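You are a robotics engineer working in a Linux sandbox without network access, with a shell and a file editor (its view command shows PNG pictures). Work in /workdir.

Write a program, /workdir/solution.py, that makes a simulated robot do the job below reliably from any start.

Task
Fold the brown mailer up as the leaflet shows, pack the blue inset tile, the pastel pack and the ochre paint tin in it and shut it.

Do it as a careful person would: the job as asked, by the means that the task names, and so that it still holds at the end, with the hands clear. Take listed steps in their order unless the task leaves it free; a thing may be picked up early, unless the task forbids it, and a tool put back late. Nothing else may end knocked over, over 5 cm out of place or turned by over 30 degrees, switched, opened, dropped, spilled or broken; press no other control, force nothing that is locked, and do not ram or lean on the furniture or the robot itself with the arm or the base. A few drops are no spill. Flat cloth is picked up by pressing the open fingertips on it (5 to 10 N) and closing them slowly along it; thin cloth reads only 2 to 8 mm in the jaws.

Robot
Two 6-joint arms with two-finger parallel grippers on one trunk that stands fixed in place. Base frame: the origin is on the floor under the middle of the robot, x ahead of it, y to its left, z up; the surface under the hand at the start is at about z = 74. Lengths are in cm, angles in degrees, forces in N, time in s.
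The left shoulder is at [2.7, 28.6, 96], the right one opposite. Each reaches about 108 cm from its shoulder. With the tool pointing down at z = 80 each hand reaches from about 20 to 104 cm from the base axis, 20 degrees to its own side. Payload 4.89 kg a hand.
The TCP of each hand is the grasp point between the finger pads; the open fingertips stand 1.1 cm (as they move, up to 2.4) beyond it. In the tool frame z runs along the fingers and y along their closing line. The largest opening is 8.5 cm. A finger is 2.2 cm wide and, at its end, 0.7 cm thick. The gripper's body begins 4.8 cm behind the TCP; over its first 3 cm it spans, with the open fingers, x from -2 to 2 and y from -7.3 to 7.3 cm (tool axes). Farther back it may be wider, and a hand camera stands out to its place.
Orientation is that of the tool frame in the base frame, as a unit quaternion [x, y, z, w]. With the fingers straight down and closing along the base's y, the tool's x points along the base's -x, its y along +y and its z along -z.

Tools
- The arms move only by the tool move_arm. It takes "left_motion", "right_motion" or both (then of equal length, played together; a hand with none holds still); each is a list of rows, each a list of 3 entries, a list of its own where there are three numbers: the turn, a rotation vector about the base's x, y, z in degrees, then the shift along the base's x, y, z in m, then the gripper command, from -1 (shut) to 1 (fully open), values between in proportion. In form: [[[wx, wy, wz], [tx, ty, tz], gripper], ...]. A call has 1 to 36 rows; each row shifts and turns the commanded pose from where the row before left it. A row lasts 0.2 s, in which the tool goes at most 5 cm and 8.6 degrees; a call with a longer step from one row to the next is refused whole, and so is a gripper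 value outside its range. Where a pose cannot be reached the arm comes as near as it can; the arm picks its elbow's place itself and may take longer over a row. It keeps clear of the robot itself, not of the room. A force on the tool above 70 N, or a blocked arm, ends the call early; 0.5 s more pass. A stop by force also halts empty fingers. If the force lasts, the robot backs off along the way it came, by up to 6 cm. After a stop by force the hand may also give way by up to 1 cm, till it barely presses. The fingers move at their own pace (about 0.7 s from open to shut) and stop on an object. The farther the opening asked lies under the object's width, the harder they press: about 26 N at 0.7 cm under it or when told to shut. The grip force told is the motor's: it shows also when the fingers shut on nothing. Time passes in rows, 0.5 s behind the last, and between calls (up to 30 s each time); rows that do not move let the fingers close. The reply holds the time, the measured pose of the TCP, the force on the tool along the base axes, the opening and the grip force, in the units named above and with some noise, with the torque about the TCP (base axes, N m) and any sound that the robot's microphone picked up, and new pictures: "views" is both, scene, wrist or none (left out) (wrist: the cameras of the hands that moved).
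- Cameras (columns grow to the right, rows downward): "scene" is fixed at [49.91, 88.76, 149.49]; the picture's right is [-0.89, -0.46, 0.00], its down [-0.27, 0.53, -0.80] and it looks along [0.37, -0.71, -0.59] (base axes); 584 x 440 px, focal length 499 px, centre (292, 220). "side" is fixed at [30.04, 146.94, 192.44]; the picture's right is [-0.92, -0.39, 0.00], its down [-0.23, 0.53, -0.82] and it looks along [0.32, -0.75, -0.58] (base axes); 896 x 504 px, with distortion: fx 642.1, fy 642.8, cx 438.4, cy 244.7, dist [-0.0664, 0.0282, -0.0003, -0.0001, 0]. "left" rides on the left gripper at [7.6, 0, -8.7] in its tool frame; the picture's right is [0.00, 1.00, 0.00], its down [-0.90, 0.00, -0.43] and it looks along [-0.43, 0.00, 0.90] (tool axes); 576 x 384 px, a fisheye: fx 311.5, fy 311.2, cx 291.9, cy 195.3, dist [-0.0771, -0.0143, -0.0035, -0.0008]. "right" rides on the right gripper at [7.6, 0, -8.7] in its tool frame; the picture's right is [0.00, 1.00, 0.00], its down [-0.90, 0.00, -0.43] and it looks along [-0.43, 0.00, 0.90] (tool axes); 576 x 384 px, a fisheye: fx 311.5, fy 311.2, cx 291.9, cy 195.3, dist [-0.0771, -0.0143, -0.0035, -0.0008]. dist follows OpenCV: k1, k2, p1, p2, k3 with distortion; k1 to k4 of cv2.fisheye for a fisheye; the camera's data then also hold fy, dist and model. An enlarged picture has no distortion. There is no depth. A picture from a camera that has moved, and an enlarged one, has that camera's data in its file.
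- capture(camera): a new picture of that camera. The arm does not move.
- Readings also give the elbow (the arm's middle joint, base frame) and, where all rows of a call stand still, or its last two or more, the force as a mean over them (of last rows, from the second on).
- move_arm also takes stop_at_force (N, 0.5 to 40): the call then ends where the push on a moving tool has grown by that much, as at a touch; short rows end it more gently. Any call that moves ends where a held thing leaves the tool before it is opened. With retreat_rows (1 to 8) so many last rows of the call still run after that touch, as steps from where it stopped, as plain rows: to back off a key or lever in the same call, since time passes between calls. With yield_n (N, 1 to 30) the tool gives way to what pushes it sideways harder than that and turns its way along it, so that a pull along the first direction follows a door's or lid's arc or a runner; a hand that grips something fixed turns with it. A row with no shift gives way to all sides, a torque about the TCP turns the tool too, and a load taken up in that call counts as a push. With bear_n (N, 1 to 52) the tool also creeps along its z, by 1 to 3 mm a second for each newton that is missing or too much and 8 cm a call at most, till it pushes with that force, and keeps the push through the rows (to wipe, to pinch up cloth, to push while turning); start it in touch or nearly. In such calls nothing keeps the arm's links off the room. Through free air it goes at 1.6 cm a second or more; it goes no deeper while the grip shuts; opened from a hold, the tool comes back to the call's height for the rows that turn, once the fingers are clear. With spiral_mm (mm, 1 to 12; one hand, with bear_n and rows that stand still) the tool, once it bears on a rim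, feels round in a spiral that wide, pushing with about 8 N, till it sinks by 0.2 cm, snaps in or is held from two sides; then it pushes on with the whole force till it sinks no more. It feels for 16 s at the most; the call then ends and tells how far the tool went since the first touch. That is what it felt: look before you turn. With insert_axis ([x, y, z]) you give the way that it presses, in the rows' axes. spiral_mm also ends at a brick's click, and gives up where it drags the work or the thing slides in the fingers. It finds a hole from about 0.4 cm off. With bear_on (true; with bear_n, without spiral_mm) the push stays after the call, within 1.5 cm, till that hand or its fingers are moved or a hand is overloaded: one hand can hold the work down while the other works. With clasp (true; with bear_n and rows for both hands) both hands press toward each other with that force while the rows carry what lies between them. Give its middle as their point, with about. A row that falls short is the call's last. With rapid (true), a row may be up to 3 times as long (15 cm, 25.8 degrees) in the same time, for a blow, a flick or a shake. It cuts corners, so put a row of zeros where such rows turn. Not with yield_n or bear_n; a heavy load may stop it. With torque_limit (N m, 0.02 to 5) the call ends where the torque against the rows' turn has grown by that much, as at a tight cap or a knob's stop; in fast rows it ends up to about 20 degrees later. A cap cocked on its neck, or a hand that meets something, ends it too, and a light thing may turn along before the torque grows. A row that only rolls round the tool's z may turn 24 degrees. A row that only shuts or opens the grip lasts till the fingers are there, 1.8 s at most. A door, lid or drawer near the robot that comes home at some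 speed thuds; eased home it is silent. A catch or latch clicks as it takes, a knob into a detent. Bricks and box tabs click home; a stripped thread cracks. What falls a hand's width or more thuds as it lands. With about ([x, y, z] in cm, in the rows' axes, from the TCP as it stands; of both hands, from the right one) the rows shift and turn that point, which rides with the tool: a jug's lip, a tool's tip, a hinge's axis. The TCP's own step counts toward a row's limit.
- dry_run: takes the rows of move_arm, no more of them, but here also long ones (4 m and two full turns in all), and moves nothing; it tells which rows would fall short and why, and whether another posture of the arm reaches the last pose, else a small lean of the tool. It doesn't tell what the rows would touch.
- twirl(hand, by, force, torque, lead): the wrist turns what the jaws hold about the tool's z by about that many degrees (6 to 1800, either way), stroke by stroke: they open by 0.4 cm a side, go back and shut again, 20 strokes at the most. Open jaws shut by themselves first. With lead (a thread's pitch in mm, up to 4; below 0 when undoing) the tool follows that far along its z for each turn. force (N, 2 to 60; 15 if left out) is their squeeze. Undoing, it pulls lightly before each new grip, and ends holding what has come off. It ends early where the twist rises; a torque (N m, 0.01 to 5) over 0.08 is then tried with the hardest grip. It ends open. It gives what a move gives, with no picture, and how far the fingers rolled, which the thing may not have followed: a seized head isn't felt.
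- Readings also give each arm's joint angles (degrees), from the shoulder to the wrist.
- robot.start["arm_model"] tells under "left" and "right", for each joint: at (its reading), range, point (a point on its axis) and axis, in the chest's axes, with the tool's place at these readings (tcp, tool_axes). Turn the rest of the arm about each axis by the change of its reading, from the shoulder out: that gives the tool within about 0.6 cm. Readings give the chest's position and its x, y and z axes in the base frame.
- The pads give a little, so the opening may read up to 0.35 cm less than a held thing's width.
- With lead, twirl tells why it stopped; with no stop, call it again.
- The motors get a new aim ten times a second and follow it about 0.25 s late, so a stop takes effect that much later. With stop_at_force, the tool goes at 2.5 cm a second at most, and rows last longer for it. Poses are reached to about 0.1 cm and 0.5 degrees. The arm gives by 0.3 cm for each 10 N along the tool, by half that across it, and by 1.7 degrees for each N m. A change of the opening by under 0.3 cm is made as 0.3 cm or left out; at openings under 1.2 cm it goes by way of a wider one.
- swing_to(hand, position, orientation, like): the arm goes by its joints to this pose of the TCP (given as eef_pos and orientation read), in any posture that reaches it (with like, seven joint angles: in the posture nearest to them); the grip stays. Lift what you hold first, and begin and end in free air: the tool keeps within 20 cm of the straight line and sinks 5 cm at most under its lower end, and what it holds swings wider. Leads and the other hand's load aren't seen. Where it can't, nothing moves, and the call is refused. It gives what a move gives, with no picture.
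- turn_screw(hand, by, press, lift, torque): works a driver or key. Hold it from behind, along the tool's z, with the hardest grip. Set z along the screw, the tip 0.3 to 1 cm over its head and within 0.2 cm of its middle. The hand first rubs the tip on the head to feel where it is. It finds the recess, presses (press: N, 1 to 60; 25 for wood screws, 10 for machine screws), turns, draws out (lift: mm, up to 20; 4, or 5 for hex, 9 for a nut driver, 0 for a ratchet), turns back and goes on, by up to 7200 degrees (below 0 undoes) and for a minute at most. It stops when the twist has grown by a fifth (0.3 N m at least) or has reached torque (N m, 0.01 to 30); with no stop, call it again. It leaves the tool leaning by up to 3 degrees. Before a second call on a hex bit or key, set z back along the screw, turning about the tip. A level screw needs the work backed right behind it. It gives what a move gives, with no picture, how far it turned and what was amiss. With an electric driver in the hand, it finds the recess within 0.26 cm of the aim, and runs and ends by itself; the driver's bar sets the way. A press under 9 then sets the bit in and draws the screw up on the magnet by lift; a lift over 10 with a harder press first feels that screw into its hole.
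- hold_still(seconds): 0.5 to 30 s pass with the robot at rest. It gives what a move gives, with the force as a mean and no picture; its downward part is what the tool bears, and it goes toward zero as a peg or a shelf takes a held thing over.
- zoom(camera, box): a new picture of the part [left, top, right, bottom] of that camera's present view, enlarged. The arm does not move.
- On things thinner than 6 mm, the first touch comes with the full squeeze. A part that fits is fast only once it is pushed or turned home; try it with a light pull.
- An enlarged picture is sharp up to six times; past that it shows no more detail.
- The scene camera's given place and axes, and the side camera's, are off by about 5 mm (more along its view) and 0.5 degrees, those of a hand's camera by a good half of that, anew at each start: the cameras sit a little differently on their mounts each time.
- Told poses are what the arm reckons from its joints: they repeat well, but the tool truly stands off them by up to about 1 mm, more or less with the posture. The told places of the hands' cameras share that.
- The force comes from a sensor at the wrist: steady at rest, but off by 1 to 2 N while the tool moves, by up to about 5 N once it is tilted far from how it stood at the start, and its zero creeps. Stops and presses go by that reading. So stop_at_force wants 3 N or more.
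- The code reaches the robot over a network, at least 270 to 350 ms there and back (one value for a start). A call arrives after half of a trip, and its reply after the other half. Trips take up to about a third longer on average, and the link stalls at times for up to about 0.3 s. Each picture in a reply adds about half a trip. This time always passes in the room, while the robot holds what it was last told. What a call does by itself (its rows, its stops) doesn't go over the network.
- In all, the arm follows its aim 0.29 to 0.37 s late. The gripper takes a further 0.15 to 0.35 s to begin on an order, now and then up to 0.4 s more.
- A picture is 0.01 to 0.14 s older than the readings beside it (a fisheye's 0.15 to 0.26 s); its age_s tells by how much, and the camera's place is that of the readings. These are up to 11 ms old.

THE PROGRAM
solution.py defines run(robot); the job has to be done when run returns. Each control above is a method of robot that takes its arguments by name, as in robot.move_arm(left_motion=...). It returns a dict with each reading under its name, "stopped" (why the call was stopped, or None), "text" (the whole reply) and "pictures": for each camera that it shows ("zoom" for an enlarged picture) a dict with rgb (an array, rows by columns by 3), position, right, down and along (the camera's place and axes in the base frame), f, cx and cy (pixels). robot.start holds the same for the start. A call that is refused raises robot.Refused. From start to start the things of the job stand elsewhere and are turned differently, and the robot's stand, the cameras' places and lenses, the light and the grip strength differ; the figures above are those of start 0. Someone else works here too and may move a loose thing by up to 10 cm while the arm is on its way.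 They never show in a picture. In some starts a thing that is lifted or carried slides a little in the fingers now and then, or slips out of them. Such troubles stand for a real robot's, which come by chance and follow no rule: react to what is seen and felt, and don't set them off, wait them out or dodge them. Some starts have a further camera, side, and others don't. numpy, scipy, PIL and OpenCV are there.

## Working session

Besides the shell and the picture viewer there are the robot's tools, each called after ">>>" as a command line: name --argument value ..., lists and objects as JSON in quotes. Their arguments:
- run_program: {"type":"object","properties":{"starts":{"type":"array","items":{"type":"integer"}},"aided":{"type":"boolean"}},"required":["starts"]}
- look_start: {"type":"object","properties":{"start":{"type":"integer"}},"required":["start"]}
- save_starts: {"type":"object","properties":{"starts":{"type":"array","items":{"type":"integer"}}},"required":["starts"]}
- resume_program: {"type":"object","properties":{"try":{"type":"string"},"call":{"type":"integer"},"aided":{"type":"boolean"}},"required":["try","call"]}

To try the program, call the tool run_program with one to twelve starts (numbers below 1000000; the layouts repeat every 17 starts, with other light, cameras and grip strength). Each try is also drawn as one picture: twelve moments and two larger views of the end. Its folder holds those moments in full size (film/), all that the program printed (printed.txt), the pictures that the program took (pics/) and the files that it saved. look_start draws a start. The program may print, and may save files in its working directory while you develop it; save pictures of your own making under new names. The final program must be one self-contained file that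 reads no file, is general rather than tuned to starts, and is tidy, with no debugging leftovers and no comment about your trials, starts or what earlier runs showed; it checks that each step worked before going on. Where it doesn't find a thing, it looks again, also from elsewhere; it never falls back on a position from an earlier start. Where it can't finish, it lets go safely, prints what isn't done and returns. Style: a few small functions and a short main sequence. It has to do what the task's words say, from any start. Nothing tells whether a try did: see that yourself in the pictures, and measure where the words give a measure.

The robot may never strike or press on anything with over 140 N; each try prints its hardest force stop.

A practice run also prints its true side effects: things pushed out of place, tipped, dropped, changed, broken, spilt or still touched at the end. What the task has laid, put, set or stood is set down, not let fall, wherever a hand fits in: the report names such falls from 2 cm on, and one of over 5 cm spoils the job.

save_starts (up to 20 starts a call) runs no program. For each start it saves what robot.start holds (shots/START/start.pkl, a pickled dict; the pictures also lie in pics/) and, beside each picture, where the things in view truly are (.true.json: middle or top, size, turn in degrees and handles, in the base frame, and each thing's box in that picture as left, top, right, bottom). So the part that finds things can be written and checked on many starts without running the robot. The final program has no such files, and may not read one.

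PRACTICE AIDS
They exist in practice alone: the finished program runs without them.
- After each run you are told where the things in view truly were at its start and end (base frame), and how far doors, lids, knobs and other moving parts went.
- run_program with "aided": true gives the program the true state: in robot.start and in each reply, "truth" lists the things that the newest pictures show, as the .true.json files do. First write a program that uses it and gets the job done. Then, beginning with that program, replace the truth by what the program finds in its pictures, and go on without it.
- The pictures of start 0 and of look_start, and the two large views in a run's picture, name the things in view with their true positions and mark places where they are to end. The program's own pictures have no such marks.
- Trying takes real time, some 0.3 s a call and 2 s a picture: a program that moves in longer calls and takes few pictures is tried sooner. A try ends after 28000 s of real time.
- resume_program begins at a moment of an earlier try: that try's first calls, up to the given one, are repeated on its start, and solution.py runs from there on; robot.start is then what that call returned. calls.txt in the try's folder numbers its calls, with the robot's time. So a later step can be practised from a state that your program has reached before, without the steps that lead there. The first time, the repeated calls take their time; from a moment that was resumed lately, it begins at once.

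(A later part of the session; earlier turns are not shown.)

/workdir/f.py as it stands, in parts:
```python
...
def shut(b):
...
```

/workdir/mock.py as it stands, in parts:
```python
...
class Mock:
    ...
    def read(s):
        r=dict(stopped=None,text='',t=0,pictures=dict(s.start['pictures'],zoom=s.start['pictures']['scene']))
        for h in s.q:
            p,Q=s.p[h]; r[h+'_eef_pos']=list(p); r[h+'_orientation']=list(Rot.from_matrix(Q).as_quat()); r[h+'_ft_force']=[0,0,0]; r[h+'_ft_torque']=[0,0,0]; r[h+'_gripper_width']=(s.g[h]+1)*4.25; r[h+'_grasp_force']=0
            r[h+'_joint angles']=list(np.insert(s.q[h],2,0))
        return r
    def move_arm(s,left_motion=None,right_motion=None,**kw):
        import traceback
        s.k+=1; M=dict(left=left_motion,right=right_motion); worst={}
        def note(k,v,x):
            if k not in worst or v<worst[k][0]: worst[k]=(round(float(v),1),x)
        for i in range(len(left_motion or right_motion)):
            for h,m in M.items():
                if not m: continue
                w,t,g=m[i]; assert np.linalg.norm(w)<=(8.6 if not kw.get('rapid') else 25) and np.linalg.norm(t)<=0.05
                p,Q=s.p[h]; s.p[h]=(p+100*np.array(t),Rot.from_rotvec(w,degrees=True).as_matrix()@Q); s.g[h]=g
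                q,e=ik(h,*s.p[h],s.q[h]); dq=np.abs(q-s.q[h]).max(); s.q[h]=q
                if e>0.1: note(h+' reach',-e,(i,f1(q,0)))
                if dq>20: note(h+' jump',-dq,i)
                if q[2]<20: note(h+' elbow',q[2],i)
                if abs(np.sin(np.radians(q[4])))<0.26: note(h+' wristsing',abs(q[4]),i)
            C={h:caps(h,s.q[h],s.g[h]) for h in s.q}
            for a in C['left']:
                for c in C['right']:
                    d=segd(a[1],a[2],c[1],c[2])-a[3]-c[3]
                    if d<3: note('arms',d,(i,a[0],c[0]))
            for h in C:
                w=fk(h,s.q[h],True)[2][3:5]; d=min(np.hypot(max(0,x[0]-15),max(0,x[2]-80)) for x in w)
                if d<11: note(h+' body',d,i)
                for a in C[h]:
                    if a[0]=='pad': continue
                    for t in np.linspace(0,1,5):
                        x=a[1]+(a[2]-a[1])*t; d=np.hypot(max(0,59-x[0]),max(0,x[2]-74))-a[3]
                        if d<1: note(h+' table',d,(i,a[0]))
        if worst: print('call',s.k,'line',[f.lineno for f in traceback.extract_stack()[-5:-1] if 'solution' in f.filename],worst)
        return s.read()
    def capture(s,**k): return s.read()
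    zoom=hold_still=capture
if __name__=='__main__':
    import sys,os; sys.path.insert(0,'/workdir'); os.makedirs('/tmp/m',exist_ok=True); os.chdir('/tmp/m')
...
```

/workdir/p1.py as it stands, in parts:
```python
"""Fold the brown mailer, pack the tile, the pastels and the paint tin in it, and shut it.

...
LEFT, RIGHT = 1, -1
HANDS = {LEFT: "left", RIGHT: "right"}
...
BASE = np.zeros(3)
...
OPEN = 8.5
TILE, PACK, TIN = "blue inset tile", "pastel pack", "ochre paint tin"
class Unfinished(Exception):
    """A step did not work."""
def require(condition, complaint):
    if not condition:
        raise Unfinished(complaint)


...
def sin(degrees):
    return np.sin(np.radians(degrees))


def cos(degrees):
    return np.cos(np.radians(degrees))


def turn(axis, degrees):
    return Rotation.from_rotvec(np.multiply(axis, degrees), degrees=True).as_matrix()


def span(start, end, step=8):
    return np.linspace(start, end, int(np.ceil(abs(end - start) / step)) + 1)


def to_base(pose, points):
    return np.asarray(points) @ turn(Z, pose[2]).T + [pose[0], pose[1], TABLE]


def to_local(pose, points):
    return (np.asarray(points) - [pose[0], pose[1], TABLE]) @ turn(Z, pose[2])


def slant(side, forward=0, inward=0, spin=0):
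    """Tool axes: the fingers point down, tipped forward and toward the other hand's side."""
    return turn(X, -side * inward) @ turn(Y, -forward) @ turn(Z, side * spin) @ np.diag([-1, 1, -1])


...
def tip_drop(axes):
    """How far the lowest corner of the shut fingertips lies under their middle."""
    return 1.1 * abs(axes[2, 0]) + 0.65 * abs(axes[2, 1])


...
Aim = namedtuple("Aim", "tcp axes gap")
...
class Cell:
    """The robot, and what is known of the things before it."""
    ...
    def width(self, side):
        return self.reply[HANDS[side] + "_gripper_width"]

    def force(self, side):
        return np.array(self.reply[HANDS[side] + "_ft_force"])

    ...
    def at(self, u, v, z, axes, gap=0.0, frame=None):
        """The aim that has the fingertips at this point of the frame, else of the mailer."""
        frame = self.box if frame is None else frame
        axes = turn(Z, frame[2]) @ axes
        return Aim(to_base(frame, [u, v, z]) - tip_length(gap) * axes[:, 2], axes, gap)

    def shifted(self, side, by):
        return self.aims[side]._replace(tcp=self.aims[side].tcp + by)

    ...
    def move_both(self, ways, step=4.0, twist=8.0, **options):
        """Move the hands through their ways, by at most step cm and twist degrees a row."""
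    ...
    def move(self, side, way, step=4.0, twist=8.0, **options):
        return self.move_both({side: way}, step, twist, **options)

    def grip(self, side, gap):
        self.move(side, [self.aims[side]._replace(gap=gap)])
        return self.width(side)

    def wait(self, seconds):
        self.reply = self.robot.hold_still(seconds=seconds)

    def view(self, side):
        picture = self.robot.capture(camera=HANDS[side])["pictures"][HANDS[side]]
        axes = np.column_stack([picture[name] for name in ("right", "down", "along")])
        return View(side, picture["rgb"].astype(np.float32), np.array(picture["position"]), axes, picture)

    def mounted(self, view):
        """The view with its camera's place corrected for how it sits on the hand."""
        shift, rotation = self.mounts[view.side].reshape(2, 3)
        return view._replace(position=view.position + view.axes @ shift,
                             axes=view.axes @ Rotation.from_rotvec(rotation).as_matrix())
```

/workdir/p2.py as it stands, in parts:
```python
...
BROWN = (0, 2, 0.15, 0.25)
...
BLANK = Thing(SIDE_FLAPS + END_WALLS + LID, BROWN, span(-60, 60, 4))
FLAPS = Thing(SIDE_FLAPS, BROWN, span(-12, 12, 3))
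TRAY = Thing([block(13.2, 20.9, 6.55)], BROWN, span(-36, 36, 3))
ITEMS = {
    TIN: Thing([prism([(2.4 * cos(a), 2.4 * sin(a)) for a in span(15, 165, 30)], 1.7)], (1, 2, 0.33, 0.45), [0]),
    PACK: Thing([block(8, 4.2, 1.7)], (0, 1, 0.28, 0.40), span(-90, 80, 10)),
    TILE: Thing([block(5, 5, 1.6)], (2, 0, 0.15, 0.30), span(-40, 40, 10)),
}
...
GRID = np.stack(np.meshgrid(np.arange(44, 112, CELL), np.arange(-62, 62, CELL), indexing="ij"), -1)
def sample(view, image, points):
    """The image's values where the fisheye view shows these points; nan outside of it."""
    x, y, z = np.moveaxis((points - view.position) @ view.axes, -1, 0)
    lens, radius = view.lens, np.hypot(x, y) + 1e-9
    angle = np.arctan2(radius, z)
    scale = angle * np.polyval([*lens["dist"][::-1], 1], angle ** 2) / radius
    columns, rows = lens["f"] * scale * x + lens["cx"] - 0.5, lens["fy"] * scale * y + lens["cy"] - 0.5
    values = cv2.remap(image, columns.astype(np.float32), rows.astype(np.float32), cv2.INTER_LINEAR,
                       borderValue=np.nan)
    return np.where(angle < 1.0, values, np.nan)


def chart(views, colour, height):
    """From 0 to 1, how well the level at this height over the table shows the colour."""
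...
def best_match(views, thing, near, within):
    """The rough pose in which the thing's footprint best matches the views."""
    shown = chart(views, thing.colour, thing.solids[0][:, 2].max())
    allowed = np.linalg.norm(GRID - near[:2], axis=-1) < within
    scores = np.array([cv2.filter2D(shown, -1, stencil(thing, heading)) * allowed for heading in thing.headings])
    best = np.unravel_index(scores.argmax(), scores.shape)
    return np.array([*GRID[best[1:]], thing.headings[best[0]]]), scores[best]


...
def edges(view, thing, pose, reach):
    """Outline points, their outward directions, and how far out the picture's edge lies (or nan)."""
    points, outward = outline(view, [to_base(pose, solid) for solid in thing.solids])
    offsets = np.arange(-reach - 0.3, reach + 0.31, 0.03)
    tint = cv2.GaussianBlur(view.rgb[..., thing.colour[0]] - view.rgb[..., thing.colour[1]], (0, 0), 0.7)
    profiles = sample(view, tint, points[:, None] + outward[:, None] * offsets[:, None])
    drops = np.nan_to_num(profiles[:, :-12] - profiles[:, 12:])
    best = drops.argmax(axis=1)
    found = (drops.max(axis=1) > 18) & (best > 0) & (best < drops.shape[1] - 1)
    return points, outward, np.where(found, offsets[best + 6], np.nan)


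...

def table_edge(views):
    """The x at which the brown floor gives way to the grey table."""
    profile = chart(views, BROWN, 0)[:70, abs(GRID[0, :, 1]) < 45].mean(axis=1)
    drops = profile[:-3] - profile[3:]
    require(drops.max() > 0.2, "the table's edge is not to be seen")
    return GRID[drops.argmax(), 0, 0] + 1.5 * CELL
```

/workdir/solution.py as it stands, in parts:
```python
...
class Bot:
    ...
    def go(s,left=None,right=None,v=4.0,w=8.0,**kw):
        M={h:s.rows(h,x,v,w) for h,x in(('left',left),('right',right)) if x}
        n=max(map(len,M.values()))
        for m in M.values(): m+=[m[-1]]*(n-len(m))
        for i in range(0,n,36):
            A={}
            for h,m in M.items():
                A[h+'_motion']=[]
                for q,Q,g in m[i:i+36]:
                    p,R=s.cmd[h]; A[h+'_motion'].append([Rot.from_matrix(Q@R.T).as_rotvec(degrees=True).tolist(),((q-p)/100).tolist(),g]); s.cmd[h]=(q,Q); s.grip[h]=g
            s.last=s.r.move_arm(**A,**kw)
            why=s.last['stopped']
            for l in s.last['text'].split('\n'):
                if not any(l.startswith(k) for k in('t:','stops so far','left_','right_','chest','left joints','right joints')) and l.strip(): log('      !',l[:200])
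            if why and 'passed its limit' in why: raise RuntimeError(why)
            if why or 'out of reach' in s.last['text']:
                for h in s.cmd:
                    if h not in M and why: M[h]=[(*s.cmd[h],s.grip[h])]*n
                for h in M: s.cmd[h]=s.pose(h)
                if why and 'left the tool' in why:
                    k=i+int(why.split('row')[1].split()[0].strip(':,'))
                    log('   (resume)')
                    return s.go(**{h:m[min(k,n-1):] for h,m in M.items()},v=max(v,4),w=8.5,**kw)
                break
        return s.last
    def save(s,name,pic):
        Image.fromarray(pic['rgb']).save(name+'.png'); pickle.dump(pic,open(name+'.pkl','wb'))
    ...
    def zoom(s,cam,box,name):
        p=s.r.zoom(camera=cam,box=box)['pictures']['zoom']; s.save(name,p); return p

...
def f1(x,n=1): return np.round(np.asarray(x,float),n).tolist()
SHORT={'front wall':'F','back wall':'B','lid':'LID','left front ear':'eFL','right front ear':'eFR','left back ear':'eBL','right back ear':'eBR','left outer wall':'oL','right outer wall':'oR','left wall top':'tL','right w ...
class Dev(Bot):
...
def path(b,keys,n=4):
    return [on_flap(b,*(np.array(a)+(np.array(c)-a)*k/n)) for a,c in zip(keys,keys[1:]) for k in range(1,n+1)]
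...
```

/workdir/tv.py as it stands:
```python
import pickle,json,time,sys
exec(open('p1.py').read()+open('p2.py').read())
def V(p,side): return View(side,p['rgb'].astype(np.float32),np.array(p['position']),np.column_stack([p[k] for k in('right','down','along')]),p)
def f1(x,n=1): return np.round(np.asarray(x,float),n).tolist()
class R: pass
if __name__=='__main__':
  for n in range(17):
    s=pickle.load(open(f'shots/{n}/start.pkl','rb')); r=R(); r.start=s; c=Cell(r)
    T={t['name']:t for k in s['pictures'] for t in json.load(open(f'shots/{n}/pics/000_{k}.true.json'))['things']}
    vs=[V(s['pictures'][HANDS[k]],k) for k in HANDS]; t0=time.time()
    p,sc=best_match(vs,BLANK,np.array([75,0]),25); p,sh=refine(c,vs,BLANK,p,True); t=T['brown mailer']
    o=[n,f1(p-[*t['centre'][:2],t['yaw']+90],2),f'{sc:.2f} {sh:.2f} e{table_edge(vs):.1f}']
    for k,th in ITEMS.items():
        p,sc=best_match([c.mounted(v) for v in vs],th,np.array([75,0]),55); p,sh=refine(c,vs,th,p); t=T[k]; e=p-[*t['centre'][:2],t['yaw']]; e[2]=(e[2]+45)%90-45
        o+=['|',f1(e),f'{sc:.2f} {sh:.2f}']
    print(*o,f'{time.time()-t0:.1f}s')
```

```bash
cd /workdir && python3 - <<'E'
s=open('p2.py').read()
s=s.replace("""    drops = np.nan_to_num(profiles[:, :-12] - profiles[:, 12:])
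""","""    profiles = np.maximum.accumulate(profiles[:, ::-1], axis=1)[:, ::-1]
    drops = np.nan_to_num(profiles[:, :-12] - profiles[:, 12:])
""")
s=s.replace("""    allowed = np.linalg""","""    shown = cv2.morphologyEx(shown, cv2.MORPH_CLOSE, cv2.getStructuringElement(cv2.MORPH_ELLIPSE, (11, 11)))
    allowed = np.linalg""")
open('p2.py','w').write(s)
E
python3 tv.py
cat > p3.py <<'E'
# ---------------------------------------------------------------- folding the tray

END_HINGE, SIDE_HINGE, RIM = 6.4, 10.3, 6.6
CORE = 0.15
UPRIGHT = slant(LEFT)


def pushing(cell, point, push, axes):
    """The aim with the shut fingertips behind the card at this point, to push it that way."""
    x, y, z = axes.T @ push
    depth = CORE + 1.1 * abs(x) + max(0.65 * abs(y), 1.25 * abs(y) - 0.6 * z)
    return cell.at(*(point - depth * push), axes)


def rest(cell, side):
    return cell.at(-3, side * 29, 16, UPRIGHT)


def press_floor(cell, u, v, axes, depth):
    """Hold the blank down with the left fingertips."""
    touching = 2 * CORE + tip_drop(axes)
    cell.move(LEFT, [cell.at(u, v, touching + 0.5, axes)])
    cell.move(LEFT, [cell.at(u, v, touching - depth, axes)], step=0.4)
    require(cell.force(LEFT)[2] > 5, "the blank is not held down")


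def drag(cell, goal):
    """Slide the blank toward the goal under both hands' fingertips; it lags behind them."""
    def fingertips(pose, z):
        return {side: cell.at(0, side * 14, z, turn(Z, -cell.box[2]) @ UPRIGHT, frame=pose) for side in HANDS}

    cell.move_both({side: [fingertips(cell.box, z)[side] for z in (6, 0.6)] for side in HANDS})
    cell.move_both({side: [cell.aims[side]] * 3 for side in HANDS}, bear_n=5)
    poses = np.linspace(cell.box, cell.box + 1.3 * (goal - cell.box), 6)[1:]
    ways = {side: [cell.shifted(side, fingertips(pose, 0)[side].tcp - fingertips(cell.box, 0)[side].tcp)
                   ._replace(axes=UPRIGHT) for pose in poses] for side in HANDS}
    cell.move_both(ways, step=1.5, bear_n=5)
    cell.move_both({side: [cell.shifted(side, 6 * Z)] for side in HANDS})


def lifting(cell, hinge, v, radius, overlap, angles):
    """Aims that raise what lies before a hinge on the side of the right fingers."""
    axes = slant(RIGHT, 33)
    offset = [hinge, v, CORE] + overlap * axes[:, 2] + 1.1 * axes[:, 0]
    return [cell.at(*(offset + turn(Y, a) @ [-radius, 0, -CORE]), axes) for a in angles]


def raise_lid_part(cell):
    """Bend the blank at the back wall's foot and press its floor down, so that the lid lifts."""
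    below = slant(RIGHT, 33)
    cell.move_both({LEFT: [cell.at(10, 3, 6, UPRIGHT)], RIGHT: [cell.at(-16, -4, z, below) for z in (6, -2.5)]})
    press_floor(cell, 10, 3, UPRIGHT, 0.75)
    way = lifting(cell, END_HINGE, -4, 19.1, 2, span(-3.5, 52, 5))
    cell.move(RIGHT, way, step=2)
    cell.wait(3)
    cell.move(RIGHT, way[:3:-1] + [cell.at(-17, -8, 6, below), cell.at(-10, -24, 16, UPRIGHT)], step=3)

    def on_floor(angle):
        axes = slant(LEFT, np.interp(angle, [5, 30], [70, 45]))
        return cell.at(END_HINGE - 11.3 * cos(angle), -4, 11.3 * sin(angle) + 2 * CORE + tip_drop(axes), axes)

    cell.move(LEFT, [cell.at(10, 3, 10, UPRIGHT), cell.at(2, -1, 13, slant(LEFT, 30)), on_floor(42)])
    cell.move(LEFT, [on_floor(angle) for angle in span(42, 3)], step=1.5)
    press_floor(cell, -4.9, -4, slant(LEFT, 70), 1.0)


def fold_back_wall(cell):
    """Bend the back wall far over the floor; it springs back to upright."""
    def behind(angle):
        radius = np.interp(angle, [100, 128, 140], [14.5, 8.5, 7.3])
        v = np.interp(angle, [100, 125, 140], [-12.3, -9.3, -6.5])
        point = [END_HINGE, v, CORE] + turn(Y, -angle) @ [radius, 0, -1.3 - 1.3 * max(0, cos(angle))]
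        return cell.at(*point, slant(RIGHT, 0, np.interp(angle, [128, 146], [58, 30]), 90))

    axes = slant(RIGHT, 0, 58, 90)
    cell.move(RIGHT, [cell.at(14, -22, 12, axes), cell.at(21, -19, 4, axes), *map(behind, span(20, 140, 6))], step=2)
    cell.move(RIGHT, [behind(angle) for angle in span(140, 158, 4)], step=1)
    cell.wait(8)
    cell.move(RIGHT, [*map(behind, span(158, 78, 6)), cell.at(15, -22, 13, axes)], step=2)


def fold_front_wall(cell):
    holding, below = slant(LEFT, 14, 20), slant(RIGHT, 33)
    cell.move_both({LEFT: [cell.at(-5, -4, 4, slant(LEFT, 65)), cell.at(2.2, 2.5, 4, holding)],
                    RIGHT: [cell.at(-4, -26, 14, UPRIGHT), cell.at(-16, -18, 8, below)]})
    press_floor(cell, 2.2, 2.5, holding, 1.0)
    cell.move(RIGHT, [cell.at(-16, -4.5, z, below) for z in (2, -2.5)])
    over = lifting(cell, -END_HINGE, -4.5, 4.6, 0, span(50, 142))
    cell.move(RIGHT, lifting(cell, -END_HINGE, -4.5, 6.3, 2, span(-10, 48)) + over, step=1)
    cell.wait(5)
    cell.move(RIGHT, over[:0:-1], step=2)


def fold_ears(cell, side):
    """Bend the back ear and then the front ear of one side inward."""
    for end, wall_angle, first in ((1, 86, -40), (-1, 80, -25)):
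        up = np.array([end * cos(wall_angle), 0, sin(wall_angle)])
        pivot, way = [end * END_HINGE, side * 10, CORE] + 2.2 * up, []
        for angle in span(first, 155, 11):
            along = turn(up, end * side * angle) @ (side * Y)
            axes = slant(side, 5, 35) if end < 0 else \
                slant(side, np.interp(angle, [0, 70], [0, 17]), np.interp(angle, [50, 120], [52, 40]))
            way.append(pushing(cell, pivot + 4.2 * along, end * side * np.cross(up, along), axes))
        beside, outside = (cell.at(u, side * 22, 8, slant(side, 5, 45)) for u in (0, end * 10))
        cell.move(side, [beside, outside, way[0]])
        cell.move(side, way, step=1.5)
        cell.wait(5)
        cell.move(side, way[:7:-1] + [beside], step=2)


def right_back_wall(cell):
    """Push the back wall upright again; folding its ears leaves it leaning outward."""
    axes = slant(LEFT, 0, 58, 90)
    cell.move(LEFT, [cell.at(0, 22, 11, axes), cell.at(12.5, 20, 12, axes), cell.at(12.5, 11.5, 11, axes)])
    cell.move(LEFT, [cell.at(6.6, 11.5, 11, axes)], step=1)
    cell.wait(3)
    cell.move(LEFT, [cell.at(10, 11.5, 11, axes), cell.at(10, 22, 12, axes)], step=2)


def hold_front_wall(cell):
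    """Hand the mailer over from the left fingertips to the right hand's grip."""
    axes = slant(RIGHT, 0, 0, -90)
    cell.move(RIGHT, [cell.at(*point, axes, 6) for point in
                      [(-7, -12, 13), (-7, -5.5, 10), (-7, -5.5, 3.3), (-END_HINGE, -5.5, 3.3)]])
    cell.grip(RIGHT, 0)
    cell.move(RIGHT, [cell.shifted(RIGHT, -0.15 * Z)])
    require(0.1 < cell.width(RIGHT) < 0.6, "the front wall is not standing")
    cell.move(LEFT, [cell.at(1, 3, 9, slant(LEFT, 14, 20)), cell.at(0, 18, 11, slant(LEFT, 5, 30))])


def hold_side_wall(cell, side, u=0.0, forward=0.0):
    axes = slant(side, forward)
    cell.move(side, [cell.at(*point, axes, 3.8) for point in
                     [(u - 1, side * 13, 12), (u, side * 9.95, 8), (u, side * 9.95, 3.3)]])
    cell.grip(side, 0)
    require(0.6 < cell.grip(side, 0) < 1.3, f"the {HANDS[side]} wall is not a double wall")


def let_go(cell, side):
    cell.grip(side, 3)
    cell.move(side, [cell.shifted(side, -9 * cell.aims[side].axes[:, 2]), rest(cell, side)])


def at_side(cell, side, inward, z, lean, gap=0.0):
    """The aim with the inner finger's tip this far inward of the side wall's foot."""
    axes = slant(side, 0, lean)
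    return cell.at(*([0, side * (SIDE_HINGE - inward), z] + side * axes[:, 1] * gap / 2), axes, gap)


def raise_side(cell, side):
    """Tip the mailer to get a finger under the side flap, then bring the flap up and over."""
    def carrying(angle):
        along = np.array([-cos(angle), sin(angle)])
        point = 13.2 * along + 1.8 * np.array([sin(42), -cos(42)]) if angle < 48 else 11.4 * along
        return at_side(cell, side, *(point + [-1.3 * cos(42), CORE - 1.3 * sin(42)]), 42)

    def over(angle, lean, gap):
        return at_side(cell, side, 5.1 * sin(angle) - 0.4 * cos(angle), 6.45 + 5.1 * cos(angle) + 0.3 * sin(angle),
                       lean, gap)

    level, foot = cell.aims[-side], to_base(cell.box, [0, -side * SIDE_HINGE, 0])
    tip = turn(turn(Z, cell.box[2]) @ X, side * 11)
    tipped = Aim(foot + tip @ (level.tcp - foot), tip @ level.axes, 0)
    cell.move_both({-side: [tipped], side: [at_side(cell, side, -17, 8, 42), at_side(cell, side, -16.5, 1.6, 42)]},
                   step=3, twist=3)
    cell.move(side, [at_side(cell, side, -11.9, 1.6, 42)], step=2)
    cell.move(-side, [level], twist=3)
    cell.move(side, [carrying(angle) for angle in span(19, 70)], step=1.5)
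    cell.move(side, [over(angle, np.interp(angle, [10, 50], [42, 35]), 0) for angle in span(10, 50)], step=1)
    cell.move(side, [over(50, 35, gap) for gap in np.linspace(0, 7, 13)])
    cell.move(side, [over(angle, np.interp(angle, [50, 90], [35, 28]), 7) for angle in span(50, 90)], step=1)


def roll_side(cell, side):
    """Squeeze the inner wall down over the ears, and press it until its tabs click."""
    def squeezing(angle):
        radius, lean = np.interp(angle, [0, 30, 72, 90], [4.5, 5.2, 5.4, 4.7]), np.interp(angle, [0, 40], [28, 0])
        inward = 0.7 + radius * cos(angle) + CORE * sin(angle)
        gap = (inward + np.interp(angle, [0, 40, 90], [1, 0.35, 0.15])) / cos(lean)
        return at_side(cell, side, inward, 6.35 - radius * sin(angle) + CORE * cos(angle), lean, gap)

    clicks = cell.clicks
    for start, end in ((0, 40), (40, 70), (70, 80), (80, 90)):
        cell.move(side, [squeezing(angle) for angle in span(start, end, 4)], step=0.7)
    cell.grip(side, 0)
    require(cell.grip(side, 0) < 1.3, f"the {HANDS[side]} inner wall did not go down")
    cell.grip(side, 3.4)
    cell.move(side, [cell.shifted(side, 8 * Z)])
    cell.grip(side, 0)
    cell.move(side, [cell.at(0, side * 9.8, z, UPRIGHT) for z in (9, 7.3)])
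    cell.move(side, [cell.at(0, side * 9.8, 5.7, UPRIGHT)], step=0.2)
    cell.wait(1)
    cell.move(side, [cell.at(0, side * 9.8, 9, UPRIGHT)])
    require(cell.clicks > clicks, f"the {HANDS[side]} wall's tabs did not click")


# ---------------------------------------------------------------- shutting

LID_HINGE = np.array([END_HINGE, 0, RIM - CORE])


def fold_wing(cell, side):
    """Push the wing round, then squeeze it toward the lid between the fingers."""
    def at_wing(angle, opened=1.0):
        swing = turn(Z, -side * np.interp(angle, [55, 90, 130], [35, 25, 0]))
        axes, across = swing @ slant(side, 0, 70, 90), swing[:, 0]
        along = turn(Z, side * angle) @ (side * Y)
        push = side * np.cross(Z, along)
        gap = opened * (4 * sin(angle) + np.interp(angle, [55, 90, 130], [1.3, 0.9, 0.35])) / across[0]
        depth = CORE + 1.1 * abs(axes[:, 0] @ push) + 0.9 * max(0, -across @ push)
        return cell.at(*([END_HINGE, side * 9.1, 12] + 4 * along - depth * push + across * gap / 2), axes, gap)

    axes = slant(side, 0, 70, 90)
    cell.move(side, [cell.at(3, side * 20, 13, axes), cell.at(10, side * 18, 12, axes), at_wing(-20, 0)])
    cell.move(side, [at_wing(angle, 0) for angle in span(-20, 55, 6)], step=1)
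    cell.move(side, [at_wing(55, opened) for opened in np.linspace(0, 1, 11)])
    cell.move(side, [at_wing(angle) for angle in span(55, 90, 5)], step=1)
    cell.move(side, [at_wing(angle) for angle in span(90, 155, 4)], step=1)
    cell.wait(7)
    cell.move(side, [*map(at_wing, span(155, 75, 6)), cell.at(4, side * 20, 12, axes, 4)], step=2)
    cell.move(side, [rest(cell, side)])


def pinning(cell, height):
    """The left fingers lying on the left wall's rim, out of the lid's way."""
    axes = turn(Z, 15) @ slant(LEFT, 0, 78, 90)
    return cell.at(*([0, 10.1, RIM + height] + 1.1 * axes[:, 0]), axes)


def pin_rim(cell):
    cell.move(LEFT, [cell.at(-2, 18, 11, slant(LEFT, 15, 70, 90)), pinning(cell, 2), pinning(cell, 0.4)])
    cell.move(LEFT, [pinning(cell, -0.9)], step=0.4)
    cell.move(LEFT, [cell.shifted(LEFT, -0.15 * Y)])
    require(cell.force(LEFT)[2] > 8, "the mailer is not held down")


def flap_point(lid, flap, v, radius):
    return LID_HINGE + v * Y + turn(Y, -lid) @ (12.4 * Z + turn(Y, -flap) @ (radius * Z))


def crease_flap(cell):
    """Grip the tuck flap and bend it inward, leaning the lid back meanwhile."""
    def at_flap(angle, gap=0.0, radius=2.2):
        lid = np.interp(angle, [68, 116], [0, -32])
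        axes = turn(Y, -lid - angle) @ slant(RIGHT, 0, 28, -90)
        return cell.at(*flap_point(lid, angle, 1, radius), axes, gap)

    cell.move(RIGHT, [cell.at(-4, -22, 28, UPRIGHT), at_flap(0, 6, 9), at_flap(0, 6, 2.9)])
    cell.grip(RIGHT, 0)
    require(0.1 < cell.grip(RIGHT, 0) < 0.6, "the tuck flap is not in the grip")
    cell.move(RIGHT, [at_flap(angle) for angle in span(0, 116, 5)], step=2)
    cell.wait(7)
    cell.move(RIGHT, [at_flap(angle) for angle in span(116, 68, 5)], step=2)
    cell.move(RIGHT, [at_flap(68, 3)])
    cell.move(RIGHT, [at_flap(68, 3, 9)], step=2)


def lower_lid(cell):
    """Bend the lid down until its wings are inside; it springs back half way."""
    def on_lid(angle):
        return pushing(cell, LID_HINGE + turn(Y, -angle) @ [0, 2, 10.7], turn(Y, -angle) @ -X, slant(RIGHT, -4))

    cell.move(RIGHT, [cell.at(0, 0, 28, slant(RIGHT, 30, 0, -45)), cell.at(10.5, 2, 23, UPRIGHT), on_lid(-14)])
    cell.move(RIGHT, [on_lid(angle) for angle in span(-14, 76, 5)], step=1.5)
    cell.wait(1)
    cell.move(RIGHT, [on_lid(angle) for angle in span(76, 35)], step=2)


def tuck_flap(cell):
    """Steer the flap in behind the front wall and press the lid shut."""
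    def on_flap(lid, flap):
        axes = slant(RIGHT, np.interp(lid + flap, [90, 165], [0, 60]), 0, -90)
        return pushing(cell, flap_point(lid, flap, 4.5, 3.7), turn(Y, -lid - flap) @ -X, axes)

    stages = [(42, 55), (48, 75), (51, 95), (53, 114), (62, 114), (68, 112)]
    upright, pressing = slant(RIGHT, 0, 0, -90), slant(RIGHT, 10, 0, -90)
    cell.move(RIGHT, [cell.at(-4, 4.5, 21, upright), on_flap(*stages[0])], step=2)
    cell.move(RIGHT, [on_flap(*angles) for a, b in zip(stages, stages[1:]) for angles in np.linspace(a, b, 7)[1:]],
              step=1)
    cell.move(RIGHT, [cell.shifted(RIGHT, -4 * cell.aims[RIGHT].axes[:, 2])], step=1)
    cell.move(RIGHT, [cell.at(-10, 0, 15, upright), cell.at(-4, 0, 14, pressing)])
    cell.move(RIGHT, [cell.at(-4.5, 0, 6.3, pressing)], step=0.5)
    cell.wait(6)
    cell.move(RIGHT, [cell.at(-4.5, 0, 12, pressing), rest(cell, RIGHT)])


def unpin_rim(cell):
    cell.move(LEFT, [pinning(cell, 3), cell.at(-2, 18, 11, slant(LEFT, 15, 70, 90)), rest(cell, LEFT)])


E
```

```text
0 [-0.03, -0.16, 0.15] 0.54 0.26 e59.0 | [-0.1, -0.3, -24.0] 0.86 0.97 | [-0.2, -0.3, -0.0] 0.83 1.00 | [0.0, -0.1, -0.5] 0.47 0.66 0.6s
1 [-0.14, -0.17, 0.2] 0.49 0.27 e58.6 | [0.0, -0.4, -11.9] 0.62 0.97 | [-0.1, -0.3, -0.0] 0.76 0.99 | [-0.1, -0.1, 1.4] 0.60 0.82 0.6s
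2 [0.16, -0.04, -0.11] 0.65 0.29 e58.6 | [0.2, -0.2, -41.8] 0.63 0.93 | [0.1, -0.2, 0.3] 0.86 0.88 | [0.2, 0.1, 0.4] 0.49 0.85 0.5s
3 [-0.13, -0.09, 0.47] 0.68 0.29 e58.2 | [0.0, -0.2, 33.9] 0.63 0.97 | [-0.1, -0.1, 0.1] 0.74 1.00 | [-0.1, 0.2, -0.5] 0.44 0.69 0.6s
4 [-0.04, -0.01, -0.41] 0.55 0.26 e57.8 | [-0.0, -0.2, -1.2] 0.63 0.91 | [-0.1, -0.1, -0.3] 0.73 1.00 | [-0.1, 0.2, 1.2] 0.56 0.97 0.6s
5 [0.08, -0.15, -0.28] 0.69 0.31 e58.6 | [0.2, -0.3, -11.6] 0.57 0.97 | [-0.0, -0.3, 0.2] 0.84 0.96 | [0.3, -0.1, -1.7] 0.51 0.81 0.6s
6 [0.29, -0.21, -0.37] 0.67 0.30 e59.0 | [0.6, -0.3, 37.6] 0.55 0.90 | [0.3, -0.2, 0.2] 0.82 0.99 | [0.4, 0.0, -0.3] 0.62 0.66 0.6s
7 [0.19, -0.15, -0.22] 0.62 0.29 e59.0 | [0.5, -0.2, 12.5] 0.64 1.00 | [0.3, -0.3, -0.5] 0.75 1.00 | [0.2, 0.1, 0.3] 0.24 0.57 0.6s
8 [-0.17, 0.11, -0.02] 0.67 0.23 e58.2 | [-0.1, -0.0, 3.0] 0.51 0.97 | [-0.2, -0.0, 0.1] 0.78 1.00 | [-0.1, 0.2, -1.3] 0.79 0.91 0.5s
9 [-0.08, 0.09, -0.16] 0.56 0.26 e58.2 | [0.1, -0.2, -5.8] 0.56 0.91 | [-0.1, -0.0, -0.6] 0.81 1.00 | [-0.0, 0.3, -2.9] 0.77 0.68 0.6s
10 [0.17, -0.05, 0.13] 0.60 0.26 e58.6 | [0.3, -0.1, 33.3] 0.58 0.97 | [0.2, -0.1, 0.1] 0.79 0.99 | [0.2, 0.2, 2.7] 0.53 0.80 0.6s
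11 [-0.18, 0.1, 0.03] 0.67 0.29 e58.6 | [0.0, -0.0, -29.9] 0.55 0.97 | [-0.1, -0.0, 0.2] 0.78 0.99 | [-0.2, 0.4, 1.9] 0.48 0.66 0.6s
12 [0.14, 0.21, 0.34] 0.59 0.27 e58.6 | [0.5, 0.3, -38.3] 0.56 0.97 | [0.3, 0.2, 0.1] 0.80 0.93 | [0.0, 0.4, 0.1] 0.72 0.84 0.6s
13 [0.3, -0.02, 0.15] 0.57 0.27 e58.6 | [0.7, -0.2, 7.3] 0.63 0.98 | [0.5, -0.2, -0.5] 0.76 0.86 | [0.2, 0.2, 0.1] 0.67 0.96 0.5s
14 [0.34, -0.48, -0.28] 0.66 0.27 e59.0 | [0.2, -0.5, 18.9] 0.66 0.19 | [0.4, -0.6, -0.3] 0.83 1.00 | [-1.4, -3.4, 22.0] 0.05 0.00 0.5s
15 [-0.12, 0.13, 0.42] 0.70 0.30 e58.6 | [0.0, -0.0, 31.5] 0.81 0.88 | [0.0, -0.1, 0.3] 0.77 1.00 | [-0.1, 0.3, -1.3] 0.62 0.89 0.5s
16 [0.05, 0.31, 0.06] 0.69 0.26 e57.8 | [0.4, 0.3, 12.9] 0.45 0.93 | [0.2, 0.1, -0.8] 0.82 0.98 | [-0.1, 0.5, 0.7] 0.75 0.86 0.5s
```

```bash
cd /workdir && cat > p4.py <<'E'
# ---------------------------------------------------------------- looking about

# Where the fingertips stand for a look at the table: x, y, forward slant and spin.
VANTAGES = [(72, 22, -8, 0), (76, 22, 0, -90), (72, 24, -10, -45), (76, 36, 5, 0), (66, 38, -5, 0)]


def look_from(cell, x, y, forward, spin):
    cell.move_both({side: [cell.at(x, side * y, 28, slant(side, forward, 0, spin), OPEN, BASE)] for side in HANDS})
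    return [cell.view(side) for side in HANDS]


def search(cell, name, thing, views=(), calibrate=False):
    """The thing's pose from these views, or else from one vantage after another."""
    for vantage in [None] * bool(views) + VANTAGES:
        pose = locate(cell, look_from(cell, *vantage) if vantage else views, thing, (75, 0), 60, calibrate)
        if pose is not None:
            return pose
    raise Unfinished(f"the {name} is not to be found")


def survey(cell):
    """Find the blank and the items, calibrate the cameras on the blank, and choose its work pose."""
    views = [view for vantage in VANTAGES[:3] for view in look_from(cell, *vantage)]
    cell.box = search(cell, "mailer", BLANK, views, calibrate=True)
    cell.places = {name: search(cell, name, thing, views) for name, thing in ITEMS.items()}
    views = [cell.mounted(view) for view in views]
    cell.bare = cv2.dilate(chart(views, BROWN, 0), np.ones((25, 25))) < 0.7
    return np.array([table_edge(views[:2]) + 8.3, -4, 0])


def follow_box(cell, side, thing, v, z):
    """Look down on the mailer with one hand, and take its pose anew."""
    for u in (-1, -3, 1):
        cell.move(side, [cell.at(u, side * v, z, slant(side, -6), OPEN)])
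        pose = locate(cell, [cell.view(side)], thing, cell.box, 12)
        if pose is not None:
            cell.box = pose
            return
    raise Unfinished("the mailer is not to be found")


# ---------------------------------------------------------------- handling the items

# u, v: the place in the mailer; forward: the fingers' slant, which keeps the hand off the lid;
# symmetry: the turn after which the item looks the same.
Packing = namedtuple("Packing", "u v forward symmetry")
PACKING = {TIN: Packing(3.1, 3.0, 22, 15), TILE: Packing(-2.6, 3.0, 0, 90), PACK: Packing(0.4, -3.4, 10, 180)}
CARRY = 8.5


def half_size(name):
    return ITEMS[name].solids[0].max(axis=0)[:2]


def clearance(cell, name, points):
    """The least distance from the points to the other items."""
    return min(np.linalg.norm(np.maximum(abs(to_local(pose, points)[:, :2]) - half_size(other), 0), axis=1).min()
               for other, pose in cell.places.items() if other != name)


def grip_frame(cell, side, name):
    """The item's pose, turned so that the fingers have room and the wrist an easy posture."""
    def cost(frame):
        fingers = to_base(frame, [[0, way * (half_size(name)[1] + 1.5), 0] for way in HANDS])
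        return abs(frame[2] + side * 10) + 100 * max(0, 1.8 - clearance(cell, name, fingers))

    frames = [cell.places[name] + Z * turned for turned in range(-360, 360, PACKING[name].symmetry)]
    return min((frame for frame in frames if abs(frame[2] + side * 10) <= 100), key=cost)


def at_item(cell, side, name, frame, lift, gap=0.0):
    """The aim that grips the item when it stands in this frame, lifted by so much."""
    axes = slant(side, PACKING[name].forward)
    return cell.at(0, 0, lift + 0.3 + tip_drop(axes), axes, 2 * half_size(name)[1], frame)._replace(gap=gap)


def holds(cell, side, name):
    return abs(cell.width(side) - 2 * half_size(name)[1]) < 0.7


def pick(cell, side, name):
    """Look at the item from close by and grip it; return the frame of the grip, or None."""
    for _ in range(3):
        above = at_item(cell, side, name, grip_frame(cell, side, name), 0, OPEN)
        cell.move(side, [above._replace(tcp=above.tcp - 11 * above.axes[:, 2])])
        expected, seen = cell.places[name], locate(cell, [cell.view(side)], ITEMS[name], cell.places[name], 14)
        if seen is None:
            return None
        cell.places[name] = seen
        if np.linalg.norm(seen[:2] - expected[:2]) < 1.5:
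            break
    frame, gap = grip_frame(cell, side, name), 2 * half_size(name)[1] + 1.8
    cell.move(side, [at_item(cell, side, name, frame, 2.5, gap)])
    if cell.move(side, [at_item(cell, side, name, frame, 0, gap)], step=0.5, stop_at_force=8):
        cell.grip(side, 0)
        cell.grip(side, 0)
        if holds(cell, side, name):
            return frame
    cell.grip(side, gap)
    cell.move(side, [cell.shifted(side, 10 * Z)])
    return None


def set_down(cell, side, name, frame, floor):
    """Lower the item until it stands and let go of it; False if it was lost on the way."""
    held = holds(cell, side, name)
    if held:
        cell.move(side, [at_item(cell, side, name, frame, floor + 2.6)], step=2)
        cell.move(side, [at_item(cell, side, name, frame, floor - 0.05)], step=0.4, stop_at_force=5)
        cell.grip(side, 2 * half_size(name)[1] + 0.7)
        cell.move(side, [at_item(cell, side, name, frame, 10, cell.aims[side].gap)], step=2)
        cell.places[name] = frame
    return held


def in_the_way(places, boxes, margin):
    """Which of these places the mailer or a hand would pass over, with the mailer in these poses."""
    u, v, _ = np.array([to_local(box, places) for box in boxes]).T
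    return (abs(v) < np.interp(u, [9, 16], [30, 20]) + margin).any(axis=1)


def parking_spot(cell, name, boxes):
    spots = np.dstack([GRID, np.zeros(GRID.shape[:2])])[::4, ::4][cell.bare[::4, ::4]]
    spots = spots[~in_the_way(spots, boxes, 6.5) & (abs(spots[:, 0] - boxes[-1][0] - 9) < 9) & (abs(spots[:, 1]) < 54)]
    spots = [spot for spot in spots if clearance(cell, name, [spot]) > 8]
    require(spots, f"there is no room to put the {name} aside")
    return min(spots, key=lambda spot: np.linalg.norm(spot[:2] - cell.places[name][:2]))


def near_side(cell, name):
    return LEFT if cell.places[name][1] > cell.box[1] else RIGHT


def clear_table(cell, goal):
    """Put the items aside that lie where the mailer is to be slid and folded."""
    boxes = np.linspace(cell.box, goal, 5)
    for _ in range(10):
        names = [name for name in ITEMS if in_the_way([cell.places[name]], boxes, half_size(name).max())[0]]
        if not names:
            return
        name, side = names[0], near_side(cell, names[0])
        frame = pick(cell, side, name)
        if frame is not None:
            spot = parking_spot(cell, name, boxes) + Z * frame[2]
            cell.move(side, [at_item(cell, side, name, place, 2.6) for place in (frame, spot)], step=2)
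            if set_down(cell, side, name, spot, 0):
                continue
        cell.places[name] = search(cell, name, ITEMS[name])
    raise Unfinished("the items could not be put aside")


def is_inside(cell, name):
    u, v, _ = to_local(cell.box, cell.places[name])
    return abs(u) < END_HINGE and abs(v) < SIDE_HINGE


def carry_in(cell, side, name, frame):
    """Carry the item round the lid's wing and over the side wall to its place."""
    def in_box(u, v):
        return to_base(cell.box, [u, v, 0]) * [1, 1, 0] + Z * cell.box[2]

    spot = in_box(*PACKING[name][:2])
    cell.move(side, [at_item(cell, side, name, frame, 3)], step=1.5)
    if holds(cell, side, name):
        cell.move(side, [at_item(cell, side, name, place, CARRY)
                         for place in (frame, in_box(-2, side * 27), in_box(-2, PACKING[name].v), spot)], step=2.5)
    set_down(cell, side, name, spot, 2 * CORE)


def pack(cell, name):
    """Bring the item into the mailer, and see that it lies there."""
    for _ in range(5):
        side = near_side(cell, name)
        frame = pick(cell, side, name)
        if frame is not None:
            carry_in(cell, side, name, frame)
        cell.move(side, [cell.shifted(side, 6 * Z), cell.at(-3, side * 20, 22, UPRIGHT, OPEN)])
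        follow_box(cell, side, TRAY, 2, 22)
        cell.places[name] = search(cell, name, ITEMS[name], [cell.view(side)])
        cell.move(side, [cell.at(-3, side * 20, 22, UPRIGHT), rest(cell, side)])
        if is_inside(cell, name):
            return
    raise Unfinished(f"the {name} could not be packed")


# ---------------------------------------------------------------- the job

def place_blank(cell):
    """Bring the blank square before the robot, its front wall over the table's edge."""
    goal = survey(cell)
    for _ in range(6):
        clear_table(cell, goal)
        if np.linalg.norm((goal - cell.box)[:2]) < 0.6 and abs(cell.box[2]) < 2:
            return
        drag(cell, goal)
        cell.box = search(cell, "mailer", BLANK)
    raise Unfinished("the blank could not be slid into place")


def fold_tray(cell):
    raise_lid_part(cell)
    fold_back_wall(cell)
    fold_front_wall(cell)
    fold_ears(cell, RIGHT)
    hold_front_wall(cell)
    fold_ears(cell, LEFT)
    right_back_wall(cell)
    follow_box(cell, LEFT, FLAPS, 21, 16)
    raise_side(cell, LEFT)
    roll_side(cell, LEFT)
    hold_side_wall(cell, LEFT)
    let_go(cell, RIGHT)
    raise_side(cell, RIGHT)
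    roll_side(cell, RIGHT)
    cell.move(RIGHT, [rest(cell, RIGHT)])
    let_go(cell, LEFT)


def pack_items(cell):
    for name in PACKING:
        pack(cell, name)


def shut(cell):
    hold_side_wall(cell, LEFT, -3.8, 15)
    fold_wing(cell, RIGHT)
    hold_side_wall(cell, RIGHT, -3.8, 15)
    let_go(cell, LEFT)
    fold_wing(cell, LEFT)
    pin_rim(cell)
    let_go(cell, RIGHT)
    crease_flap(cell)
    lower_lid(cell)
    tuck_flap(cell)
    unpin_rim(cell)


def run(robot):
    cell = Cell(robot)
    try:
        for step in (place_blank, fold_tray, pack_items, shut):
            step(cell)
    except (Unfinished, robot.Refused) as trouble:
        print(f"Not finished: {trouble}.")
E
cat > dev.py <<'E'


# ================= dev layer
import pickle, functools
from PIL import Image
def log(*a):
    with open('log.txt','a') as f: print(*a,file=f)
def f1(x,n=1): return str(np.round(np.asarray(x,float),n).tolist()).replace(', ',' ').replace('-0.0','0').replace('.0 ',' ').replace('.0]',']')
SHORT={'front wall':'F','back wall':'B','lid':'LID','left front ear':'eFL','right front ear':'eFR','left back ear':'eBL','right back ear':'eBR','left outer wall':'oL','right outer wall':'oR','left wall top':'tL','right wall top':'tR','left inner wall':'iL','right inner wall':'iR','tuck flap':'TF','left lid wing':'wL','right lid wing':'wR'}
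class D: T={}; shown={}; n=0; calls=0; views=0; cam=None; items={}; shots=True
class Spy:
    def __init__(s,r): s.r=r; s.start=r.start; s.Refused=getattr(r,'Refused',KeyError); take(r.start)
    def __getattr__(s,k):
        def f(**kw):
            r=getattr(s.r,k)(**kw); D.calls+=1; take(r); D.t=r.get('t',0)
            if k!='capture' and k!='zoom':
                for l in r['text'].split('\n'):
                    if not any(l.startswith(x) for x in('t:','stops so far','left_','right_','chest','left joints','right joints')) and l.strip(): log(f'    !{D.calls}',l[:110])
            elif kw['camera'] in('left','right'):
                p=r['pictures'][kw['camera']]; pickle.dump((kw['camera'],p,dict(D.T),D.cell.box,dict(D.cell.mounts)),open(f'view{D.calls:03d}.pkl','wb'))
            return r
        return f
def take(r):
    for t in r.get('truth') or []:
        n=t['name'].replace('brown mailer','').strip() or 'box'; D.T[SHORT.get(n,n)]=t
def true_box():
    t=D.T['box']; return np.array([*t['centre'][:2],t['yaw']+90])
def report(cell,tag,shot=True):
    if shot and D.shots:
        if D.cam is None: D.cam=cell.robot.capture(camera='scene')['pictures']['scene']
        c=D.cam; d=to_base(cell.box,[2,0,5])-c['position']; z=d@c['along']; q=np.array([d@c['right'],d@c['down']])/z*c['f']+[c['cx'],c['cy']]
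        H,W=c['rgb'].shape[:2]; a=min(30*c['f']/np.linalg.norm(d),W/2-1); e=a*H/W; x=np.clip(q[0],a,W-a); y=np.clip(q[1],e,H-e)
        Image.fromarray(cell.robot.zoom(camera='scene',box=[int(x-a),int(y-e),int(x+a),int(y+e)])['pictures']['zoom']['rgb']).save(f'{D.n:02d}{tag}.png'); D.n+=1
    o=[f'{D.calls} {tag}']
    if 'box' in D.T:
        ch=[n for n in sorted(D.T) if abs(D.T[n].get('now',0)-D.shown.get(n,0))>1.4]
        for n in ch: D.shown[n]=D.T[n]['now']
        tb=true_box(); o+=[f"{n}={D.T[n]['now']:.0f}" for n in ch]+['err'+f1([*to_local(cell.box,tb)[:2],tb[2]-cell.box[2]])]
        if D.T['box']['tilt']: o+=[f"tilt{D.T['box']['tilt']}"]
        for n in ITEMS:
            if n in D.T and n in cell.places:
                c=np.array(D.T[n]['centre'])
                if n not in D.items or np.abs(c-D.items[n]).max()>0.25:
                    D.items[n]=c; l=to_local(tb,c); o+=[n.split()[-1]+('in'+f1(l) if abs(l[1])<10 else f1(c[:2]))+'e'+f1(c[:2]-cell.places[n][:2])]
    log(*o)
def watch(name,shot=True):
    f=globals()[name]
    def g(cell,*a,**k):
        tag=name+''.join({1:'L',-1:'R'}.get(x,'') for x in a[:1] if isinstance(x,int))
        try: return f(cell,*a,**k)
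        except Unfinished as e: log('FAIL',tag,e); raise
        finally: report(cell,tag,shot)
    globals()[name]=g
for _n in 'survey drag raise_lid_part fold_back_wall fold_front_wall fold_ears hold_front_wall right_back_wall raise_side roll_side hold_side_wall set_down fold_wing crease_flap lower_lid tuck_flap unpin_rim'.split(): watch(_n)
for _n in 'place_blank follow_box pack'.split(): watch(_n,False)
_init=Cell.__init__
def _i(s,r): _init(s,r); D.cell=s
Cell.__init__=_i
_run=run
def run(robot):
    _run(Spy(robot)); log('box',f1(D.cell.box),'mounts',*[f1(m*[1,1,1,57,57,57],2) for m in D.cell.mounts.values()],'t',D.t)
E
cat > mk.sh <<'E'
#!/bin/bash
cd /workdir; cat p1.py p2.py p3.py p4.py "$@" > solution.py
E
./mk.sh dev.py
cat > mock3.py <<'E'
"""kinematic mock: fake vision from truth"""
import sys,os,json,numpy as np
from mock import *
import mock
sys.path.insert(0,'/workdir'); os.makedirs('/tmp/m',exist_ok=True); os.chdir('/tmp/m')
src=''.join(open(f'/workdir/p{i}.py').read() for i in(1,2,3,4))
def trial(n,edit=None):
    S={}; exec(compile(src,'solution_all','exec'),S); m=Mock(n); m.Refused=KeyError
    T={t['name']:np.array([*t['centre'][:2],t['yaw']]) for t in m.start['truth']}; T['box']=T['brown mailer']+[0,0,90]
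    if edit: edit(T)
    S['require']=lambda *a:None; S['holds']=lambda *a:True
    def locate(cell,views,thing,near,within,calibrate=False):
        for k,t in S['ITEMS'].items():
            if t is thing: return cell.places.get(k,T[k])
        return T['box']
    S['locate']=locate; S['table_edge']=lambda v:59; S['chart']=lambda *a:np.float32(S['GRID'][...,0]<59)
    d=S['drag']
    def drag(cell,goal): d(cell,goal); T['box']=goal
    S['drag']=drag
    p=S['parking_spot']
    def ps(c,name,b): r=p(c,name,b); print('  park',name,f1(c.places[name],0),'->',f1(r,0)); return r
    S['parking_spot']=ps
    return S,m
if __name__=='__main__':
    for n in map(int,sys.argv[1:]):
        print('start',n); S,m=trial(n); S['run'](m); print('calls',m.k)
E
sed -i "s/\[f.lineno for f in traceback.extract_stack()\[-5:-1\] if 'solution' in f.filename\]/[f'{f.name}:{f.lineno}' for f in traceback.extract_stack()[-7:-1] if 'solution' in f.filename and f.name not in('call','move','move_both','run')][-2:]/" mock.py
python3 mock3.py 10 12
```

```text
start 10Traceback (most recent call last):
  File "/workdir/mock3.py", line 26, in <module>
    print('start',n); S,m=trial(n); S['run'](m); print('calls',m.k)
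                          ~~~~~^^^
  File "/workdir/mock3.py", line 9, in trial
    T={t['name']:np.array([*t['centre'][:2],t['yaw']]) for t in m.start['truth']}; T['box']=T['brown mailer']+[0,0,90]
                            ~^^^^^^^^^^
KeyError: 'centre'
```

```bash
cd /workdir && sed -i "s/for t in m.start\['truth'\]}; T\['box'\]/for t in m.start['truth'] if 'centre' in t}; T['box']/" mock3.py && python3 mock3.py 10 12
```

```text
start 10Traceback (most recent call last):
  File "/workdir/mock3.py", line 26, in <module>
    print('start',n); S,m=trial(n); S['run'](m); print('calls',m.k)
                          ~~~~~^^^
  File "/workdir/mock3.py", line 9, in trial
    T={t['name']:np.array([*t['centre'][:2],t['yaw']]) for t in m.start['truth'] if 'centre' in t}; T['box']=T['brown mailer']+[0,0,90]
                                            ~^^^^^^^
KeyError: 'yaw'
```

```bash
cd /workdir && sed -i "s/if 'centre' in t}/if 'centre' in t and 'yaw' in t}/" mock3.py && python3 mock3.py 10 12
```

```text
start 10
call 17 line ['raise_lid_part:391', 'press_floor:350'] {'left table': (0.8, (3, 'link'))}
call 18 line ['fold_tray:819', 'fold_back_wall:403'] {'left table': (0.8, (0, 'link'))}
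call 19 line ['fold_tray:819', 'fold_back_wall:403'] {'left table': (0.8, (0, 'link'))}
call 20 line ['fold_tray:819', 'fold_back_wall:404'] {'left table': (0.8, (0, 'link'))}
call 21 line ['fold_tray:819', 'fold_back_wall:406'] {'left table': (0.8, (0, 'link'))}
call 26 line ['fold_tray:820', 'fold_front_wall:416'] {'arms': (2.1, (24, 'cam', 'link'))}
call 27 line ['fold_tray:820', 'fold_front_wall:418'] {'arms': (2.1, (0, 'cam', 'link'))}
call 37 line ['fold_tray:822', 'hold_front_wall:455'] {'arms': (2.2, (2, 'link', 'w2'))}
calls 179
start 12
  park ochre paint tin [95.0, -20.0, -124.0] -> [84.0, -43.0, 0.0]
  park pastel pack [74.0, -34.0, -18.0] -> [73.0, -46.0, 0.0]
call 37 line ['raise_lid_part:391', 'press_floor:350'] {'left table': (0.8, (3, 'link'))}
call 38 line ['fold_tray:819', 'fold_back_wall:403'] {'left table': (0.8, (0, 'link'))}
call 39 line ['fold_tray:819', 'fold_back_wall:403'] {'left table': (0.8, (0, 'link'))}
call 40 line ['fold_tray:819', 'fold_back_wall:404'] {'left table': (0.8, (0, 'link'))}
call 41 line ['fold_tray:819', 'fold_back_wall:406'] {'left table': (0.8, (0, 'link'))}
call 46 line ['fold_tray:820', 'fold_front_wall:416'] {'arms': (2.1, (24, 'cam', 'link'))}
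call 47 line ['fold_tray:820', 'fold_front_wall:418'] {'arms': (2.1, (0, 'cam', 'link'))}
call 57 line ['fold_tray:822', 'hold_front_wall:455'] {'arms': (2.2, (2, 'link', 'w2'))}
calls 199
```

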